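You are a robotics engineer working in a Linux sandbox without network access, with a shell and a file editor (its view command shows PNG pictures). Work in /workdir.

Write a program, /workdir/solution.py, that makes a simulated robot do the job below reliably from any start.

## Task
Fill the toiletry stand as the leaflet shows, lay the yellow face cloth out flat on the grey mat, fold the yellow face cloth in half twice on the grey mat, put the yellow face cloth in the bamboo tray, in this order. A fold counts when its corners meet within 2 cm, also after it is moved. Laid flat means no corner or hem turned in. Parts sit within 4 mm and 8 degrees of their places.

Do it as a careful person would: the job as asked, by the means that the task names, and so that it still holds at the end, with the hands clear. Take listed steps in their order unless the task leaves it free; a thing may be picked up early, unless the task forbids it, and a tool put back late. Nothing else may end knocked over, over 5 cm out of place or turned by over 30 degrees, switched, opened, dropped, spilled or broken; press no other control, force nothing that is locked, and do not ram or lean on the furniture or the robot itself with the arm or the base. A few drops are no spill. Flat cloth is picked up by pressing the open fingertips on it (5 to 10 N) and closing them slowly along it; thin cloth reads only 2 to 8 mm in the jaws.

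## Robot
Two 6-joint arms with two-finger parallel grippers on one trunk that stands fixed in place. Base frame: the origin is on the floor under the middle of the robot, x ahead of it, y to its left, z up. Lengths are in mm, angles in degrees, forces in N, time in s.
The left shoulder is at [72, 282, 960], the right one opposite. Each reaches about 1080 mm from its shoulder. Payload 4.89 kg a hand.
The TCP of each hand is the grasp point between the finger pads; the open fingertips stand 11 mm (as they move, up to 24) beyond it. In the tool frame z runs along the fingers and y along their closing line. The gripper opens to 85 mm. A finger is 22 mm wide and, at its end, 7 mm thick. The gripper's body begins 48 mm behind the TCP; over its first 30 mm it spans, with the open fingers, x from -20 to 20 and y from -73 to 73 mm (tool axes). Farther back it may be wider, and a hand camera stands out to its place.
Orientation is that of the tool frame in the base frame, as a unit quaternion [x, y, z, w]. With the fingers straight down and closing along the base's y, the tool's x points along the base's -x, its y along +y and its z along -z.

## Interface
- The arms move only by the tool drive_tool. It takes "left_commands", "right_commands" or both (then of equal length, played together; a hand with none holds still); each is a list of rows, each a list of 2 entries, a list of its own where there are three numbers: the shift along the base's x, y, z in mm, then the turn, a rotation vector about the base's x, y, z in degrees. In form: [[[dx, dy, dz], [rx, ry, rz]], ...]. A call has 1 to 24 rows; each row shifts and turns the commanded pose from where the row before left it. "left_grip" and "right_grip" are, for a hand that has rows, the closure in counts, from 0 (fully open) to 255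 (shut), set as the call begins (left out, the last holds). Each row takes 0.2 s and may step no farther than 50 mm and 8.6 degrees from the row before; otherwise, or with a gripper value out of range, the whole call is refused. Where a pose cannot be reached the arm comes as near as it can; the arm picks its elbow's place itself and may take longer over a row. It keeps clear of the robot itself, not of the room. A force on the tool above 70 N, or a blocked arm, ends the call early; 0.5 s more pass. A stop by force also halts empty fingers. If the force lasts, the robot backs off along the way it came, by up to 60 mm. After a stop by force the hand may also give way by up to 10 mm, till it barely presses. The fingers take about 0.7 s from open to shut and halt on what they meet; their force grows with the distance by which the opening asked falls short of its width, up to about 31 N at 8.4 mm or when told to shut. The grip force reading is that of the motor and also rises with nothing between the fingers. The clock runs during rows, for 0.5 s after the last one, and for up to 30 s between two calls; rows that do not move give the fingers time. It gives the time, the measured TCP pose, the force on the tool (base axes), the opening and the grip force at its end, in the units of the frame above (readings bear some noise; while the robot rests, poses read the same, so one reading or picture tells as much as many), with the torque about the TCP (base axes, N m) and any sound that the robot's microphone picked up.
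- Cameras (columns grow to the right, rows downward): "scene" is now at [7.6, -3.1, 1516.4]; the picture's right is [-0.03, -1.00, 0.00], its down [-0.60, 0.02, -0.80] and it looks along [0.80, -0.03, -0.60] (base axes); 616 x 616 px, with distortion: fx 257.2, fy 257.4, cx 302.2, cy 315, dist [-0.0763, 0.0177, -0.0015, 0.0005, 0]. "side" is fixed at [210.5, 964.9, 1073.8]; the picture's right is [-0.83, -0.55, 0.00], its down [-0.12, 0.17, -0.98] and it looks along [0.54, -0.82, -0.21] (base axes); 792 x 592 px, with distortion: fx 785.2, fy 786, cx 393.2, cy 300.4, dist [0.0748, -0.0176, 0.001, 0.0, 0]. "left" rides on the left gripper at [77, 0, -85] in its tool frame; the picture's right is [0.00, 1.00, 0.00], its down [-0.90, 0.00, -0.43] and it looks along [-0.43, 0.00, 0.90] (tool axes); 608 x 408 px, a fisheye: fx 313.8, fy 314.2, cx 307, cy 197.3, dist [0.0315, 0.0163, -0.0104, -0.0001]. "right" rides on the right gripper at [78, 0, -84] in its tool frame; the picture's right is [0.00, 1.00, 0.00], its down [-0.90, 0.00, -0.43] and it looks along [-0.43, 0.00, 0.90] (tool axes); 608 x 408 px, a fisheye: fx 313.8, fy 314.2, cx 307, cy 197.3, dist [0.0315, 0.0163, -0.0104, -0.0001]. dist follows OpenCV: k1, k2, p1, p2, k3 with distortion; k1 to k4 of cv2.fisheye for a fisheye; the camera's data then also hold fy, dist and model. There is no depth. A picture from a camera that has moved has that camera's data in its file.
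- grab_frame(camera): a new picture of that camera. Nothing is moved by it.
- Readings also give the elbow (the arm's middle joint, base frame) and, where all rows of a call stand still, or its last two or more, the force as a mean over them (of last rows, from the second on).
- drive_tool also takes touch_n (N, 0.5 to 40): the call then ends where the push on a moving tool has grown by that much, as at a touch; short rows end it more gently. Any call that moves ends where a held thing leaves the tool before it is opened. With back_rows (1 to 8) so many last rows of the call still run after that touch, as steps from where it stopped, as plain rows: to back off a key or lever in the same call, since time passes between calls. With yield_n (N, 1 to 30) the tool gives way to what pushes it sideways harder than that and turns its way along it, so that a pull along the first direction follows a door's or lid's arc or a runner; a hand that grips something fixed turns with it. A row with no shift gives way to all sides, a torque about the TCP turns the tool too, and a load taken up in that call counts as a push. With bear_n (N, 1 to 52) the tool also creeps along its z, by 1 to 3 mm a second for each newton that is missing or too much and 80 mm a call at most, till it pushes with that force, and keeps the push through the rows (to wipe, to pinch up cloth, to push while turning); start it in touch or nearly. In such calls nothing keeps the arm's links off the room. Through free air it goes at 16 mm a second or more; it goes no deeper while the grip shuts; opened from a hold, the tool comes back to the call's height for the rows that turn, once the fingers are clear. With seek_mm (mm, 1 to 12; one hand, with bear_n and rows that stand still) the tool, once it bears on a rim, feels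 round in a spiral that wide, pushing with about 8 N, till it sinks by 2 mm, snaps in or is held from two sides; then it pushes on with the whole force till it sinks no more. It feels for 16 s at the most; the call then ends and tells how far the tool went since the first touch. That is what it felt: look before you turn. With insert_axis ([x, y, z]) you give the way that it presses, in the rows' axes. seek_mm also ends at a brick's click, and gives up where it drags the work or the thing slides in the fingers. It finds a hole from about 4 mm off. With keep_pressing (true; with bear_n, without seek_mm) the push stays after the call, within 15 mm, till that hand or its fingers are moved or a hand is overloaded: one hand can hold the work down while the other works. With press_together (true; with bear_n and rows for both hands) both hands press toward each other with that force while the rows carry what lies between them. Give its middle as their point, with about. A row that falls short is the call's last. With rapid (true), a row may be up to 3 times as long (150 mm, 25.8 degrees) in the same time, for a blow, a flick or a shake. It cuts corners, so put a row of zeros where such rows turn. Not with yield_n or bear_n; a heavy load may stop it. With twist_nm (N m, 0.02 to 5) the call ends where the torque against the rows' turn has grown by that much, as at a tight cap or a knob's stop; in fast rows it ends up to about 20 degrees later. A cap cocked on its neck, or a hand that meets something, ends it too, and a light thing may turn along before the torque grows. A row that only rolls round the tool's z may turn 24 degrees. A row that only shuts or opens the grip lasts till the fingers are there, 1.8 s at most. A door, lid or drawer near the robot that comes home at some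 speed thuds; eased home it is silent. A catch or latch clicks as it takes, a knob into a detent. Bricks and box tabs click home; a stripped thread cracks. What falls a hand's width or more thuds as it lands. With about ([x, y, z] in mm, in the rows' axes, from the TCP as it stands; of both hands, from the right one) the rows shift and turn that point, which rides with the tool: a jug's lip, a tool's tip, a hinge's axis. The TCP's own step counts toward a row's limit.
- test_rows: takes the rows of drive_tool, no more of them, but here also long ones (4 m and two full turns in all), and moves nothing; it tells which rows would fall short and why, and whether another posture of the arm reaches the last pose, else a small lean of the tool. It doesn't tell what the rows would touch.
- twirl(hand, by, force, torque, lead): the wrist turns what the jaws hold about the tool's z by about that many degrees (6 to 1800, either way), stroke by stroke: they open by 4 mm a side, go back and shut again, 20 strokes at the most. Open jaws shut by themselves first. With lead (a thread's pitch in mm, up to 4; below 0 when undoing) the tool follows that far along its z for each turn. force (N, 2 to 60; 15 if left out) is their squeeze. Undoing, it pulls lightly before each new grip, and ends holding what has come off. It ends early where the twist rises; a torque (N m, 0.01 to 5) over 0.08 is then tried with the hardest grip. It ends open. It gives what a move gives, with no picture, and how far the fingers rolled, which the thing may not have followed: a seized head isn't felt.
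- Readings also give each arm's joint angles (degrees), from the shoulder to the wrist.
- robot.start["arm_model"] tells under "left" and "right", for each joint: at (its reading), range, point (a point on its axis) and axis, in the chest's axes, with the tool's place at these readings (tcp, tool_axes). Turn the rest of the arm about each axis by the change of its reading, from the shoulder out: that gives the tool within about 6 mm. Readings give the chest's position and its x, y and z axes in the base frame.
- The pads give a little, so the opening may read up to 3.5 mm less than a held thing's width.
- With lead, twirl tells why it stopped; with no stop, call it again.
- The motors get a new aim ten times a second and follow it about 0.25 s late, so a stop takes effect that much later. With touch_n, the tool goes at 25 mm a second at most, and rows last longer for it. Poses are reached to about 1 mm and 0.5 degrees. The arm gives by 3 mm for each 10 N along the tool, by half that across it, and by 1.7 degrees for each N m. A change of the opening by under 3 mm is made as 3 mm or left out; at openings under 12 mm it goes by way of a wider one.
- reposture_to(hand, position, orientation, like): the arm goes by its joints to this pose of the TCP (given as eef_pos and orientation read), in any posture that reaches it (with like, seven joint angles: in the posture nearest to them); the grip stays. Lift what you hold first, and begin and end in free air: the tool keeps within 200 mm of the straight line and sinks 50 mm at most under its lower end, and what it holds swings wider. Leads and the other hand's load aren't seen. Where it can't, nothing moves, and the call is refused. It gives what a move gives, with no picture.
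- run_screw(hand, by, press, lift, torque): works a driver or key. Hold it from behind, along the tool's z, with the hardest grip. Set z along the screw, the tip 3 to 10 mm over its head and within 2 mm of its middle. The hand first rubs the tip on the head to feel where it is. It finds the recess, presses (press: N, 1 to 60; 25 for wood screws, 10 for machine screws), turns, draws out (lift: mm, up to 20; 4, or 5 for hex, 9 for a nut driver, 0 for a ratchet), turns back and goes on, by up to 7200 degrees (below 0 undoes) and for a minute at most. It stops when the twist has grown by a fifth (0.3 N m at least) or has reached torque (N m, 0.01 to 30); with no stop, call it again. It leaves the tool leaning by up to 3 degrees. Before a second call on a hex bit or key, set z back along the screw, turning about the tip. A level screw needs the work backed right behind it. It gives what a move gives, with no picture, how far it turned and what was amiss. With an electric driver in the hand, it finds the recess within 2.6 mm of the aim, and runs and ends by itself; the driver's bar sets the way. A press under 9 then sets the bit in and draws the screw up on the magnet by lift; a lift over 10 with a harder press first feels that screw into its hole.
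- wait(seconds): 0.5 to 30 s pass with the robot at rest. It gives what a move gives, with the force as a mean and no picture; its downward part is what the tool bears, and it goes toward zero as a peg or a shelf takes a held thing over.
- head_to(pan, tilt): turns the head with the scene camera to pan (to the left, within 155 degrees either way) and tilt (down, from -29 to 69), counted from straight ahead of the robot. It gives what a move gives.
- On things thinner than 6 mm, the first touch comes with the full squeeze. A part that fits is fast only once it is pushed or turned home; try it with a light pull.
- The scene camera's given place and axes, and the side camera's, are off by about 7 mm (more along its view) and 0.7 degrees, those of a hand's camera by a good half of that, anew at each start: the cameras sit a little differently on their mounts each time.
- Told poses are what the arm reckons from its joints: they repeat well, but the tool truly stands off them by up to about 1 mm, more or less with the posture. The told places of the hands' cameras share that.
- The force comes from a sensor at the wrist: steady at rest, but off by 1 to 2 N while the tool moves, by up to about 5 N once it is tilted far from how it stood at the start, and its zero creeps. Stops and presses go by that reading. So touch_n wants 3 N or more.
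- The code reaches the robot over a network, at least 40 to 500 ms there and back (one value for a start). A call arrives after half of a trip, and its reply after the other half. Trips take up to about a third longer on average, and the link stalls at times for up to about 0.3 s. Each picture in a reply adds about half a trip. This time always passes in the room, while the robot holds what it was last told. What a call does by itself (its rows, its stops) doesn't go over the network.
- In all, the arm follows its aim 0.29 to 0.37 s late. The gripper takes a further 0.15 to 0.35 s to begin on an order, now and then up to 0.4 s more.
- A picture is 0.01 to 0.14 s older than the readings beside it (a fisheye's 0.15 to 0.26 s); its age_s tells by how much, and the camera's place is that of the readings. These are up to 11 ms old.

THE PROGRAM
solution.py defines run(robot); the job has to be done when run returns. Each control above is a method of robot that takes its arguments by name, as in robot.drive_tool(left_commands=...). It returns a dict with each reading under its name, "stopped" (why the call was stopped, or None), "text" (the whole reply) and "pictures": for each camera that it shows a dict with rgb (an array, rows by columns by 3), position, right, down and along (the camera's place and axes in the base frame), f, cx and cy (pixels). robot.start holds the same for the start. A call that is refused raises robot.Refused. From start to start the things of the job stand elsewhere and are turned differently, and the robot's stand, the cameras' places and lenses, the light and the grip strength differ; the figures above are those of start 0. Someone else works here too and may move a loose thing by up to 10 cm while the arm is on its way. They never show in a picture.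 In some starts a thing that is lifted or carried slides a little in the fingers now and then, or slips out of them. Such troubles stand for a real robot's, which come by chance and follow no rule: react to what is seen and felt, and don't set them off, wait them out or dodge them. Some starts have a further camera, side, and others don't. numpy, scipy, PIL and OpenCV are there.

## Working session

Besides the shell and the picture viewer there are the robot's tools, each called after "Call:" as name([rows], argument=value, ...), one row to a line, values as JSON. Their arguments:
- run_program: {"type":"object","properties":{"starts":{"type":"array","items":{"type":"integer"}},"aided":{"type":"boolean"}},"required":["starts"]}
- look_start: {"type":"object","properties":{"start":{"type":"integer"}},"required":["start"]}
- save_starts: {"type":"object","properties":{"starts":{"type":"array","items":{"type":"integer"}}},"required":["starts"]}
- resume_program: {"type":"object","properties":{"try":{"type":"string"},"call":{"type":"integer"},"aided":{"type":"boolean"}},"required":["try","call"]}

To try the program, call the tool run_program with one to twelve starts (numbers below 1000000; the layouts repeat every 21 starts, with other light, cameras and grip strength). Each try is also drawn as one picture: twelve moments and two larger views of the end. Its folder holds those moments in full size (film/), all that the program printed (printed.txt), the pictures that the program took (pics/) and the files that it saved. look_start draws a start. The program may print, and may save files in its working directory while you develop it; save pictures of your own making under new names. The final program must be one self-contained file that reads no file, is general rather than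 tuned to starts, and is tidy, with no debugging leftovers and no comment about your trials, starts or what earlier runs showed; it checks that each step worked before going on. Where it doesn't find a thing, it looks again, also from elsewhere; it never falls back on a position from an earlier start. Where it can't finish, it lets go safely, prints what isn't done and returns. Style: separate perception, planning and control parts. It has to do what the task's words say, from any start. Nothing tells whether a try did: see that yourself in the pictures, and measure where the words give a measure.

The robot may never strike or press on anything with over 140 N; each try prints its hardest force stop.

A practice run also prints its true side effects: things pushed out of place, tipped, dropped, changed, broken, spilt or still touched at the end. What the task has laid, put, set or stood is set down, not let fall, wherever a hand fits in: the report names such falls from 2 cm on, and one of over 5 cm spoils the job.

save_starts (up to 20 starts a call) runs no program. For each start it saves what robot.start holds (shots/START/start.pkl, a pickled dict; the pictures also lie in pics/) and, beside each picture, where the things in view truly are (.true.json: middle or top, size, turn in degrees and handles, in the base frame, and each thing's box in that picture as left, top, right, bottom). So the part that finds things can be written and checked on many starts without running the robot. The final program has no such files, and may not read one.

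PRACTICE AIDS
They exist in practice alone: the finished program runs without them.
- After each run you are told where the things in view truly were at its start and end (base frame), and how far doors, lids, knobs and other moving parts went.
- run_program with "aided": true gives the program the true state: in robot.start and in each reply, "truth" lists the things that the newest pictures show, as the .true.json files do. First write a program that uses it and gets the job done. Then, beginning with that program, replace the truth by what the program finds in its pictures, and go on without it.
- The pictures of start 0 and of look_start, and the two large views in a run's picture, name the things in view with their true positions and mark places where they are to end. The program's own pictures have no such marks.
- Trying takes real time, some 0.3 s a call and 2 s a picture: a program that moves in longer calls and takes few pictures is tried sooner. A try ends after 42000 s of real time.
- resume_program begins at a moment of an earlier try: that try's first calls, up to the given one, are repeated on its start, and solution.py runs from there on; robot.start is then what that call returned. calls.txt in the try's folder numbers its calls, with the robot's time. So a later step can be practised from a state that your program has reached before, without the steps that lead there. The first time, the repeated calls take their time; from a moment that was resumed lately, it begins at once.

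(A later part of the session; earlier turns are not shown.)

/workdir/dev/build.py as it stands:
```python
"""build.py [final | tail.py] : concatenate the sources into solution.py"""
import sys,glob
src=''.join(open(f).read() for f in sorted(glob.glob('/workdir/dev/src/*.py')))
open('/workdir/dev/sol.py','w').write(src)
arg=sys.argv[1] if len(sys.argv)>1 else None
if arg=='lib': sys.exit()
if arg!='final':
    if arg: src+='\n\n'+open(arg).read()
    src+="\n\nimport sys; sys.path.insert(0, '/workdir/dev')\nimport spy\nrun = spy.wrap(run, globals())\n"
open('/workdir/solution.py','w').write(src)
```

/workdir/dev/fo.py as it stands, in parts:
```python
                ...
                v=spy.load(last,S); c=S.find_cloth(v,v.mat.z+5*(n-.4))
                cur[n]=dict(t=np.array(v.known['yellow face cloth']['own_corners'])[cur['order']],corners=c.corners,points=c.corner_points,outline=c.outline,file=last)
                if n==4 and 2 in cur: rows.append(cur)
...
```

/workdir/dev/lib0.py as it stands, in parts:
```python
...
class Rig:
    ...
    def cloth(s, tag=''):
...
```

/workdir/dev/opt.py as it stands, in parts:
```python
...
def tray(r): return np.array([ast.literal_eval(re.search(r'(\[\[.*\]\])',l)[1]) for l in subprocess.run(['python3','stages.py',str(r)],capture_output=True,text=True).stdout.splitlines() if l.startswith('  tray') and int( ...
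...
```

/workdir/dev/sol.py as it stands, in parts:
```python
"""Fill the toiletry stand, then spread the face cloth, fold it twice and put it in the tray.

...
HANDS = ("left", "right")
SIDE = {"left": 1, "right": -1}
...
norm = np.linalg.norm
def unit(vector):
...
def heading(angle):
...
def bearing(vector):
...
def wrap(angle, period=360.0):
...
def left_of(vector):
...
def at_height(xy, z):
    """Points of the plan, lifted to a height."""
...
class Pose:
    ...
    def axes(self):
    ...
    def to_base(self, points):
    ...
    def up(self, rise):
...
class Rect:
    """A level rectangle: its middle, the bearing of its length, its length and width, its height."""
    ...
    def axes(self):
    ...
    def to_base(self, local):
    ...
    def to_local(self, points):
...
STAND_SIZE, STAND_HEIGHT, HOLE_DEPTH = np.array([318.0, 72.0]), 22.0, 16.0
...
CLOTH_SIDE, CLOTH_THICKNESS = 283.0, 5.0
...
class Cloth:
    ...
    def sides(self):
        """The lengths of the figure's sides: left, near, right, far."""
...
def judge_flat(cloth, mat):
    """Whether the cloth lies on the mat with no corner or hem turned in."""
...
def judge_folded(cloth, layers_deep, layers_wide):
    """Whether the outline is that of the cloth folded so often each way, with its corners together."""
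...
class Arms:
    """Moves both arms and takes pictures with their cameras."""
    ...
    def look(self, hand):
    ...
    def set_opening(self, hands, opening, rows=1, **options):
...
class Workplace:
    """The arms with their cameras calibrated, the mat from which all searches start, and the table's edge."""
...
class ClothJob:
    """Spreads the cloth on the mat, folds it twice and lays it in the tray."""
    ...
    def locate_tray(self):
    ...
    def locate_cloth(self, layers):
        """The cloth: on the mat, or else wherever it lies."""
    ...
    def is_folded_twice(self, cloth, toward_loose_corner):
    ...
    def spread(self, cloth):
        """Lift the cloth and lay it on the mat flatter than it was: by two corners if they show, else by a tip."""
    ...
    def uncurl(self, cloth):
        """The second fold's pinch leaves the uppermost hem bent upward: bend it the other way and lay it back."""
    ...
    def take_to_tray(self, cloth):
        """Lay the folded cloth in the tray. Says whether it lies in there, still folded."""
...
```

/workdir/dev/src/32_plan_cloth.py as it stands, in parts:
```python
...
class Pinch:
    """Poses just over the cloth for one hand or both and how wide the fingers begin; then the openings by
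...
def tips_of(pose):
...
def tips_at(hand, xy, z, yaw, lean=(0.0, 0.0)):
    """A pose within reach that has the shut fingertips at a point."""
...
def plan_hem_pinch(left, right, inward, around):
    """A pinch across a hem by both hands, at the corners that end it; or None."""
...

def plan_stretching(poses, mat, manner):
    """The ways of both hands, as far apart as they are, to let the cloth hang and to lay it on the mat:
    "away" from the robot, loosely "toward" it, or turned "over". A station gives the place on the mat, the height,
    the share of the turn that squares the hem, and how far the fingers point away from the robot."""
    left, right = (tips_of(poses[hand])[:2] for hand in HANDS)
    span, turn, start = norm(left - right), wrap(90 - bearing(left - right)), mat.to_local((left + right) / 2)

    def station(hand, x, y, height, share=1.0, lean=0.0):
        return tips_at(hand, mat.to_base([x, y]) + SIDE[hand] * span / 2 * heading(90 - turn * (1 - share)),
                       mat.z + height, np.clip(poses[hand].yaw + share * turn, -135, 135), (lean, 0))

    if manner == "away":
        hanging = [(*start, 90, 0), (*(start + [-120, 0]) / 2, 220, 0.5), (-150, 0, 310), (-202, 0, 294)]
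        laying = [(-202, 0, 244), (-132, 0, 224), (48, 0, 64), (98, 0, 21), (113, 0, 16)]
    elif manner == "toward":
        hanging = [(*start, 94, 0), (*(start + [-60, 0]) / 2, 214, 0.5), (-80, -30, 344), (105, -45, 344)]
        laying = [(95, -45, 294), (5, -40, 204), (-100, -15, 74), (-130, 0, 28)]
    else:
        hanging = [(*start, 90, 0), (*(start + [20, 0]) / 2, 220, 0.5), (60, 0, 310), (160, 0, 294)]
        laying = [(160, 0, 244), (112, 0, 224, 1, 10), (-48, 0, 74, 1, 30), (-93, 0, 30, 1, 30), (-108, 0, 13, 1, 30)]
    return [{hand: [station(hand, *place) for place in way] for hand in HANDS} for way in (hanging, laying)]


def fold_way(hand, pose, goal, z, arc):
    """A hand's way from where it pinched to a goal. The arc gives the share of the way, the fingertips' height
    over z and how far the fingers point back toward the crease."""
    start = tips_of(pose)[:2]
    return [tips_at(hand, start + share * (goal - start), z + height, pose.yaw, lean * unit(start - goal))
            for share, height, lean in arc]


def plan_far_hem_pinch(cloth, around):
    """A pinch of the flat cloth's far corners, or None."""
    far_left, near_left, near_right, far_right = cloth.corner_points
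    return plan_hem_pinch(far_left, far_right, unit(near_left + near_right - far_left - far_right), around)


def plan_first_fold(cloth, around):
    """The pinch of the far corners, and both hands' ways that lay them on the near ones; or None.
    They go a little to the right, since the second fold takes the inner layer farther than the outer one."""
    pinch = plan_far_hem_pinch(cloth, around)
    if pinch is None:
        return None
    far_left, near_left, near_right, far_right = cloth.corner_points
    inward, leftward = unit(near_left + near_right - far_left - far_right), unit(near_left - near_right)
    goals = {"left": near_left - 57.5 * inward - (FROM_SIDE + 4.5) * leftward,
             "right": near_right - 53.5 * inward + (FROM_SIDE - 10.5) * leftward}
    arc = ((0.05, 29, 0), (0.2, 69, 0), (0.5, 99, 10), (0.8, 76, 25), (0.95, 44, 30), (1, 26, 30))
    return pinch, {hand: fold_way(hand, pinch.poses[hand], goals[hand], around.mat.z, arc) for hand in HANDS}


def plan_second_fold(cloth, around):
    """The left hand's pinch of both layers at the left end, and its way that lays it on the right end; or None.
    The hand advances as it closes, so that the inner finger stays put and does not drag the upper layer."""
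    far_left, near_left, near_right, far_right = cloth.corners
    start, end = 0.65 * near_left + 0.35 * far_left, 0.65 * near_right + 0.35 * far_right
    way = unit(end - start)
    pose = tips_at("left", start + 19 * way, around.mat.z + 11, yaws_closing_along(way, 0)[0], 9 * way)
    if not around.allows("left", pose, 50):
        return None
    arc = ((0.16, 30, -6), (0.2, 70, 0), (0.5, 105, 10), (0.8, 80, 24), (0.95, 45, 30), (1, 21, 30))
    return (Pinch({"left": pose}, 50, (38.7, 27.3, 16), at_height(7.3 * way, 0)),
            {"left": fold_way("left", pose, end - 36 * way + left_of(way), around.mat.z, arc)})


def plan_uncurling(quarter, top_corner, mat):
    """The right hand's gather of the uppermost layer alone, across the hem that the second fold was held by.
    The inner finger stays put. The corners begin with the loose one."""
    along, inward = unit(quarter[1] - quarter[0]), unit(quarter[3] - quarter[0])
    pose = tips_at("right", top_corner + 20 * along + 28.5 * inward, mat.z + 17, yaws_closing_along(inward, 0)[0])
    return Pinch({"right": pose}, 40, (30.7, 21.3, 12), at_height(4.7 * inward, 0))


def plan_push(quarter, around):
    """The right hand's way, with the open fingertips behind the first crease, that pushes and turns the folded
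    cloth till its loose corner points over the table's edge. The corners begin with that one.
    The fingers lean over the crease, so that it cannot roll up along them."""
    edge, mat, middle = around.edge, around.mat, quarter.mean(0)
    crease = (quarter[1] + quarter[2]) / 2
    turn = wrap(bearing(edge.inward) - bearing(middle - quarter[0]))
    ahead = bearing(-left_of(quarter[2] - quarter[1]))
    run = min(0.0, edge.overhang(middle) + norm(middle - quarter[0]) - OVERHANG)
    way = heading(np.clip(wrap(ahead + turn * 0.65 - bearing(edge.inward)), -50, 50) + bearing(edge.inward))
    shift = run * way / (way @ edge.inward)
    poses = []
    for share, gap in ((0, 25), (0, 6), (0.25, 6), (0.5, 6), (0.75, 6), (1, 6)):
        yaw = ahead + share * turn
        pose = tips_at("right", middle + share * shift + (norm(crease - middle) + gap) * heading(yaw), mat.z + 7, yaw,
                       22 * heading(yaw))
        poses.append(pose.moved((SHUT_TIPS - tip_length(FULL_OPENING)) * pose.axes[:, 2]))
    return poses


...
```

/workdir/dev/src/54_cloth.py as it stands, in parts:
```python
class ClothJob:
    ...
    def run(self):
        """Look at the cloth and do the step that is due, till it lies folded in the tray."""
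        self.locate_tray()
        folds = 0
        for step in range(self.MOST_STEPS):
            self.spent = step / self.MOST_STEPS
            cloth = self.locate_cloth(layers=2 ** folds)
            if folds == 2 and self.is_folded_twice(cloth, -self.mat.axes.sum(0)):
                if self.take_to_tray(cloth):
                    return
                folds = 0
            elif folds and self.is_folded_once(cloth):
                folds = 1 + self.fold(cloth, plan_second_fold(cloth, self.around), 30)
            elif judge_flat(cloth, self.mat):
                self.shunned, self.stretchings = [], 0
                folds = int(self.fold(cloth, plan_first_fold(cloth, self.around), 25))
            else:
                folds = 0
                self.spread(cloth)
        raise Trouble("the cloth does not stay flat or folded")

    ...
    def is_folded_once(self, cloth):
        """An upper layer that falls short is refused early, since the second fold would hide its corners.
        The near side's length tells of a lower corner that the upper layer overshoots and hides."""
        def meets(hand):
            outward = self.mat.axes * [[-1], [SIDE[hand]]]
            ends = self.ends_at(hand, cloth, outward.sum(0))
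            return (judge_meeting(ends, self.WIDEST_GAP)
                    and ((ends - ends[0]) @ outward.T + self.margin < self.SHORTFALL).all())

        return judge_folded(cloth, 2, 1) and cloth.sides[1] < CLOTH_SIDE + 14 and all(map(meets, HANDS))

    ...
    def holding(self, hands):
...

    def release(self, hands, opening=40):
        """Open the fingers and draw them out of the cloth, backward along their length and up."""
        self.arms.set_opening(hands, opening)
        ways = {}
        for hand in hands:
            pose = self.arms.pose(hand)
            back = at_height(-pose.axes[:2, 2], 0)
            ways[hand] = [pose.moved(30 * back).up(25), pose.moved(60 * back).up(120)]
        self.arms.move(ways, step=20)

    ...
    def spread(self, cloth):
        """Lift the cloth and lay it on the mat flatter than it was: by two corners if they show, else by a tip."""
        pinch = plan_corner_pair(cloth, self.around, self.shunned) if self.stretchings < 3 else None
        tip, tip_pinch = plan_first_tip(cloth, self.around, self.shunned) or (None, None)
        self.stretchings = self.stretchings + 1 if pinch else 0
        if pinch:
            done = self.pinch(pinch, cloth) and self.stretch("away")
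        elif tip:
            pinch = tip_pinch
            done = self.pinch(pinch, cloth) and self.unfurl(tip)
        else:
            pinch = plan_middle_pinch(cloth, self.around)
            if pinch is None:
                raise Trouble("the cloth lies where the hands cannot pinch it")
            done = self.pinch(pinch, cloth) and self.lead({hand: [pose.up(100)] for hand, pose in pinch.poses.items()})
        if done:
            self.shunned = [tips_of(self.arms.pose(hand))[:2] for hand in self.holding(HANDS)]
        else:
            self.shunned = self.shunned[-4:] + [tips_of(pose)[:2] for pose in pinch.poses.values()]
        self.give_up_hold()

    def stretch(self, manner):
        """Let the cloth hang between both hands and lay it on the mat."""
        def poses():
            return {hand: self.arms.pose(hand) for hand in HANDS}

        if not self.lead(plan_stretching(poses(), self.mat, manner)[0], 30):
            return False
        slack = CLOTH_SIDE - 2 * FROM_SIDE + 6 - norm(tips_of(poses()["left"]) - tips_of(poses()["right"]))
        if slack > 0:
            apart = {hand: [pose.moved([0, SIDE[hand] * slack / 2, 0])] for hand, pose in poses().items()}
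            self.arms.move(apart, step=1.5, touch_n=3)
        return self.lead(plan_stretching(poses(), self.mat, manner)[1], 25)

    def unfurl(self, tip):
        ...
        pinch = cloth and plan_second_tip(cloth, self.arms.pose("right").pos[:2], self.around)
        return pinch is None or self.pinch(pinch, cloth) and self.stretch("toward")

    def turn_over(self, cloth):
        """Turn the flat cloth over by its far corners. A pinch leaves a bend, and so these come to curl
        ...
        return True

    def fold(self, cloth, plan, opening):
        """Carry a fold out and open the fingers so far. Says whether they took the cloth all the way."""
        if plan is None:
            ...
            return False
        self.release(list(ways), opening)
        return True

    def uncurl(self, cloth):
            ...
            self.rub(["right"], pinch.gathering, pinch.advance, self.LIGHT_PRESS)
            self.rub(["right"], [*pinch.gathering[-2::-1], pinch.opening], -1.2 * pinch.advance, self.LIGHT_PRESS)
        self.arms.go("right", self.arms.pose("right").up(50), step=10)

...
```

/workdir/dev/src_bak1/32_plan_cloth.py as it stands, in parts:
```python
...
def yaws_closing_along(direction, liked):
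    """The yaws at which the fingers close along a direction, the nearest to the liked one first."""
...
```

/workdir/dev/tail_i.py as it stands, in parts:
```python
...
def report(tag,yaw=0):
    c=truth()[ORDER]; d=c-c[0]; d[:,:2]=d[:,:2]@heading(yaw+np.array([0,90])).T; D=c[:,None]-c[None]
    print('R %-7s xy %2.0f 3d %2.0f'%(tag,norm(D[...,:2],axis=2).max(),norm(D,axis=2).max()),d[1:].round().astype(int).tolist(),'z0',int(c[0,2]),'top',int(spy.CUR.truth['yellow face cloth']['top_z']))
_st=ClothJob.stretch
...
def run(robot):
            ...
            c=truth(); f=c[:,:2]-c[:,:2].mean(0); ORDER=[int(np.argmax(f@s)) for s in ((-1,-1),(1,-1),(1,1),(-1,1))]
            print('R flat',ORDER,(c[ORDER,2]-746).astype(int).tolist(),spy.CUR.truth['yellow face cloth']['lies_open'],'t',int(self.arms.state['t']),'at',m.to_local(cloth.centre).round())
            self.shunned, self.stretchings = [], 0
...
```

View /workdir/runs/116_start149/film.png

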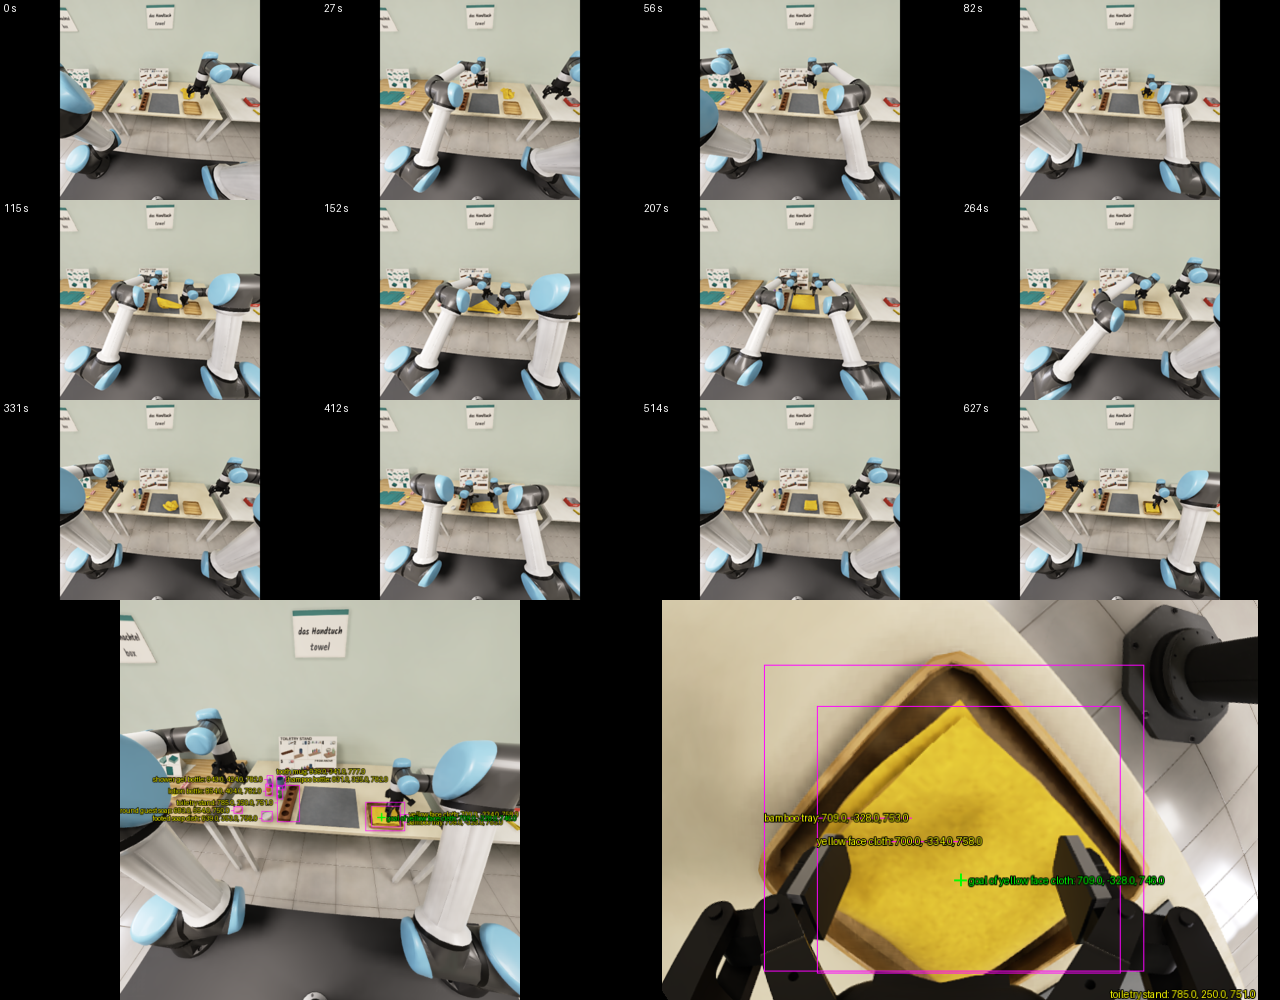

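```bash
cd /workdir/dev; cp -r src src_bak11; python3 - <<'EOF'
import re
def sub(f,a,b):
    s=open(f).read(); assert s.count(a)==1,(f,a,s.count(a)); open(f,'w').write(s.replace(a,b))
def between(f,a,b,new):
    s=open(f).read(); i=s.index(a); j=s.index(b,i); open(f,'w').write(s[:i]+new+s[j:])
P='src/32_plan_cloth.py'; C='src/54_cloth.py'
between(P,'def plan_stretching','def fold_way','''def plan_stretching(poses, mat, by_corners):
    """The ways of both hands, as far apart as they are, to let the cloth hang and to lay it on the mat toward the
    robot: flat if they hold it by its corners, else loosely. The pinched corners so come to curl upward, which is
    into the folds. A station gives the place on the mat, the height, the share of the turn that squares the hem,
    and how far the fingers point away from the robot."""
    left, right = (tips_of(poses[hand])[:2] for hand in HANDS)
    span, turn, start = norm(left - right), wrap(90 - bearing(left - right)), mat.to_local((left + right) / 2)

    def station(hand, x, y, height, share=1.0, lean=0.0):
        return tips_at(hand, mat.to_base([x, y]) + SIDE[hand] * span / 2 * heading(90 - turn * (1 - share)),
                       mat.z + height, np.clip(poses[hand].yaw + share * turn, -135, 135), (lean, 0))

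    if by_corners:
        hanging = [(*start, 90, 0), (*(start + [20, 0]) / 2, 220, 0.5), (60, 0, 310), (160, 0, 294)]
        laying = [(160, 0, 244), (112, 0, 224, 1, 10), (-48, 0, 74, 1, 30), (-93, 0, 30, 1, 30), (-108, 0, 13, 1, 30)]
    else:
        hanging = [(*start, 94, 0), (*(start + [-60, 0]) / 2, 214, 0.5), (-80, -30, 344), (105, -45, 344)]
        laying = [(95, -45, 294), (5, -40, 204), (-100, -15, 74), (-130, 0, 28)]
    return [{hand: [station(hand, *place) for place in way] for hand in HANDS} for way in (hanging, laying)]


''')
between(P,'def plan_far_hem_pinch','def plan_first_fold','')
sub(P,'''    pinch = plan_far_hem_pinch(cloth, around)
    if pinch is None:
        return None
    far_left, near_left, near_right, far_right = cloth.corner_points
    inward, leftward = unit(near_left + near_right - far_left - far_right), unit(near_left - near_right)
''','''    far_left, near_left, near_right, far_right = cloth.corner_points
    inward, leftward = unit(near_left + near_right - far_left - far_right), unit(near_left - near_right)
    pinch = plan_hem_pinch(far_left, far_right, inward, around)
    if pinch is None:
        return None
''')
sub(P,'''    The hand advances as it closes, so that the inner finger stays put and does not drag the upper layer."""
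    far_left, near_left, near_right, far_right = cloth.corners
    start, end = 0.65 * near_left + 0.35 * far_left, 0.65 * near_right + 0.35 * far_right
    way = unit(end - start)
''','''    The hand advances as it closes, so that the inner finger stays put and does not drag the upper layer.
    The way is measured from the left end, since the upper layer hides the lower one's right end."""
    far_left, near_left, near_right, far_right = cloth.corners
    start = 0.65 * near_left + 0.35 * far_left
    way = unit(0.65 * near_right + 0.35 * far_right - start)
    goal = start + (CLOTH_SIDE - 29) * way + left_of(way)
''')
sub(P,'end - 36 * way + left_of(way), around','goal, around')
between(P,'def plan_uncurling','def plan_push','''def plan_uncurling(quarter, top_corner, mat):
    """The right hand's gather of the uppermost layer alone, across its loose corner. The corners begin with that one."""
    inward = unit(quarter[2] - quarter[0])
    pose = tips_at("right", top_corner + 31.5 * inward, mat.z + 17, yaws_closing_along(inward, -20)[0])
    return Pinch({"right": pose}, 40, (28, 16, 4), at_height(6 * inward, 0))


''')
between(C,'    def turn_over','    def fold(','')
sub(C,'self.stretch("away")','self.stretch(by_corners=True)')
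sub(C,'self.stretch("toward")','self.stretch(by_corners=False)')
s=open(C).read(); s=s.replace('def stretch(self, manner)','def stretch(self, by_corners)').replace('self.mat, manner)','self.mat, by_corners)'); open(C,'w').write(s)
sub(C,'CLOTH_SIDE + 14','CLOTH_SIDE + 18')
sub(C,'''    def release(self, hands, opening=40):
        """Open the fingers and draw them out of the cloth, backward along their length and up."""
        self.arms.set_opening(hands, opening)
''','''    def release(self, hands):
        """Open the fingers and draw them out of the cloth, backward along their length and up."""
        self.arms.set_opening(hands, max(map(self.arms.opening, self.holding(hands)), default=15) + 21)
''')
sub(C,'plan_second_fold(cloth, self.around), 30)','plan_second_fold(cloth, self.around))')
sub(C,'plan_first_fold(cloth, self.around), 25)','plan_first_fold(cloth, self.around))')
sub(C,'''    def fold(self, cloth, plan, opening):
        """Carry a fold out and open the fingers so far. Says whether they took the cloth all the way."""''','''    def fold(self, cloth, plan):
        """Carry a fold out. Says whether the hands took the cloth all the way."""''')
sub(C,'self.release(list(ways), opening)','self.release(list(ways))')
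sub(C,'-1.2 * pinch.advance','-1.3 * pinch.advance')
EOF
grep -n -A13 "def uncurl" src/54_cloth.py; grep -h " release " ../runs/116_start14[89]/log.txt | head -20 | cut -c1-170
```

```text
245:    def uncurl(self, cloth):
246-        """The second fold's pinch leaves the uppermost hem bent upward: bend it the other way and lay it back."""
247-        toward_loose_corner = -self.mat.axes.sum(0)
248-        ends = self.ends_at("right", cloth, toward_loose_corner)
249-        if not judge_meeting(ends, self.WIDEST_GAP):
250-            return
251-        pinch = plan_uncurling(cloth.corners_from(toward_loose_corner), ends[0], self.mat)
252-        if self.press(pinch, cloth, self.LIGHT_PRESS):
253-            self.rub(["right"], pinch.gathering, pinch.advance, self.LIGHT_PRESS)
254-            self.rub(["right"], [*pinch.gathering[-2::-1], pinch.opening], -1.3 * pinch.advance, self.LIGHT_PRESS)
255-        self.arms.go("right", self.arms.pose("right").up(50), step=10)
256-
257-    def push(self, way):
258-        """Set the open fingertips down behind the folded cloth and push it over the mat."""
[62] release t=140 L[656.   28.8 794.7] y48 l[0 0] F[0 1 0] w40.3 g0 R[ 655.2 -228.1  794.5] y123 l[0 0] F[1 0 1] w40.3 g0
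[63] release t=142 L[655.3  28.9 914.1] y48 l[0 0] F[1 0 0] w40.3 g0 R[ 655.1 -228.1  914.6] y123 l[0 0] F[0 0 0] w40.3 g0
[77] release t=179 L[665.6  28.1 776.4] y90 l[30  0] F[-1  0  0] w25.2 g0 R[ 665.3 -227.6  776.9] y90 l[30  0] F[0 0 1] w25.2 g0
[78] release t=182 L[635.3  28.2 896.2] y90 l[30  0] F[ 0  0 -1] w25.2 g0 R[ 635.4 -227.3  896.9] y90 l[30  0] F[0 0 1] w25.2 g0
[90] release t=210 L[706.2  19.8 789.5] y86 l[30 -1] F[-1  0  0] w24.8 g0 R[ 683.1 -237.9  789.7] y87 l[30  0] F[0 0 3] w25.2 g0
[91] release t=212 L[675.5  20.8 909.2] y86 l[30 -1] F[-1  0  0] w24.8 g0 R[ 653.2 -237.5  909.4] y87 l[30  0] F[0 1 1] w25.2 g0
[105] release t=241 L[ 701.  -222.   786.1] y-3 l[16 15] F[0 0 0] w30.2 g0
[106] release t=243 L[ 684.9 -237.8  905.8] y-3 l[17 14] F[ 0  0 -2] w30.2 g0
[123] release t=281 L[ 675.   -89.7 1119. ] y0 l[6 0] F[ 0  0 -1] w40.0 g0
[124] release t=283 L[ 668.8  -90.2 1239. ] y0 l[11 -4] F[ 0  0 -1] w40.0 g0
[128] release t=298 R[ 686.1 -199.2  798.5] y32 l[0 0] F[0 0 1] w40.3 g0
[129] release t=300 R[ 685.6 -199.3  918.1] y32 l[0 0] F[-1 -1  0] w40.3 g0
[140] release t=329 L[ 585.1  329.7 1043.6] y-0 l[0 0] F[ 0  0 -1] w39.6 g0 R[ 755.7 -102.9  788.2] y-40 l[0 0] F[-1  0  0] w40.0 g0
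[141] release t=331 L[ 584.8  329.5 1163.6] y-0 l[0 0] F[ 0  1 -1] w39.6 g0 R[ 755.9 -102.7  908.6] y-40 l[0 0] F[0 0 0] w40.0 g0
[166] release t=395 L[655.1  29.3 794.7] y5 l[0 0] F[0 1 0] w40.0 g0 R[ 654.9 -228.1  795.2] y-28 l[0 0] F[0 1 1] w40.3 g0
[167] release t=397 L[655.1  29.6 914.6] y5 l[0 0] F[ 0  0 -1] w40.0 g0 R[ 655.3 -228.3  914.7] y-28 l[0 0] F[0 1 0] w40.3 g0
[181] release t=434 L[665.7  28.9 777.4] y90 l[30  0] F[0 0 0] w25.2 g0 R[ 665.4 -228.3  776.1] y90 l[30  0] F[0 0 2] w24.8 g0
[182] release t=436 L[636.   29.4 896.8] y90 l[30  0] F[ 0  0 -1] w25.2 g0 R[ 635.6 -227.9  896.2] y90 l[30  0] F[ 0 -1  2] w24.8 g0
[194] release t=469 L[690.9  21.9 789.7] y85 l[30 -2] F[0 0 0] w25.2 g0 R[ 667.3 -233.3  789.6] y85 l[30 -1] F[0 0 3] w24.8 g0
[195] release t=471 L[661.   23.8 909.2] y85 l[30 -2] F[ 0  0 -1] w25.2 g0 R[ 637.  -232.7  909.4] y85 l[30 -1] F[0 0 2] w24.8 g0
```

```bash
cd /workdir/dev; sed -i 's/default=15) + 21)/default=20) + 20)/' src/54_cloth.py; cat > tail_j.py <<'EOF'
import os
START=int(os.getcwd().split('start')[1]); ORDER=None
def truth(): return np.array(spy.CUR.truth['yellow face cloth']['own_corners'])
def report(tag,yaw=0):
    c=truth()[ORDER]; d=c-c[0]; d[:,:2]=d[:,:2]@heading(yaw+np.array([0,90])).T; D=c[:,None]-c[None]
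    print('R %-7s xy %2.0f 3d %2.0f'%(tag,norm(D[...,:2],axis=2).max(),norm(D,axis=2).max()),d[1:].round().astype(int).tolist(),'z0',int(c[0,2]),'top',int(spy.CUR.truth['yellow face cloth']['top_z']))
_pu=plan_uncurling
def plan_uncurling(*a):
    p=_pu(*a)
    return replace(p,gathering=(30.7,21.3,12),advance=p.advance*4.7/6) if START%2 else p
def run(robot):
    global ORDER
    place = Workplace(Arms(robot)); K=spy.CUR.truth
    t=K['toiletry stand']; st=Rect(np.array(t['centre'][:2]),t['yaw']+90,STAND_SIZE,762.)
    self = ClothJob(place, [], st); self.locate_tray(); folds=0; m=self.mat; n=START
    while self.arms.state['t']<420:
        cloth = self.locate_cloth(layers=2 ** folds)
        if folds == 2 and judge_folded(cloth, 2, 2):
            report('fold2'); self.uncurl(cloth); cloth=self.locate_cloth(4)
            report(' g%d %d'%(12 if START%2 else 4,self.is_folded_twice(cloth,-m.axes.sum(0))))
            push=self.push
            def p2(way): push(way); self.arms.look('right'); report(' push',way[-1].yaw)
            self.push=p2
            ok=self.take_to_tray(cloth); report('tray%d'%ok,self.tray.yaw)
            break
        elif folds and judge_folded(cloth, 2, 1):
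            c=truth()[ORDER]
            print('R half',int(cloth.sides[1]),(c[1]-c[0]).astype(int).tolist(),(c[2]-c[3]).astype(int).tolist(),(c[:,2]-746).astype(int).tolist())
            folds = 1 + self.fold(cloth, plan_second_fold(cloth, self.around))
        elif judge_flat(cloth, self.mat):
            c=truth(); f=c[:,:2]-c[:,:2].mean(0); ORDER=[int(np.argmax(f@s)) for s in ((-1,-1),(1,-1),(1,1),(-1,1))]
            print('R flat',ORDER,(c[ORDER,2]-746).astype(int).tolist(),spy.CUR.truth['yellow face cloth']['lies_open'],'t',int(self.arms.state['t']),'at',m.to_local(cloth.centre).round(),'top',int(spy.CUR.truth['yellow face cloth']['top_z']))
            self.shunned, self.stretchings = [], 0
            folds = int(self.fold(cloth, plan_first_fold(cloth, self.around)))
        elif self.arms.state['t']>290: break
        else:
            folds = 0
            self.spread(cloth)
    print('Done')
EOF
python3 build.py tail_j.py; python3 -m pyflakes sol.py; python3 -c "import sol"
```

```text
python3.13: No module named pyflakes
```

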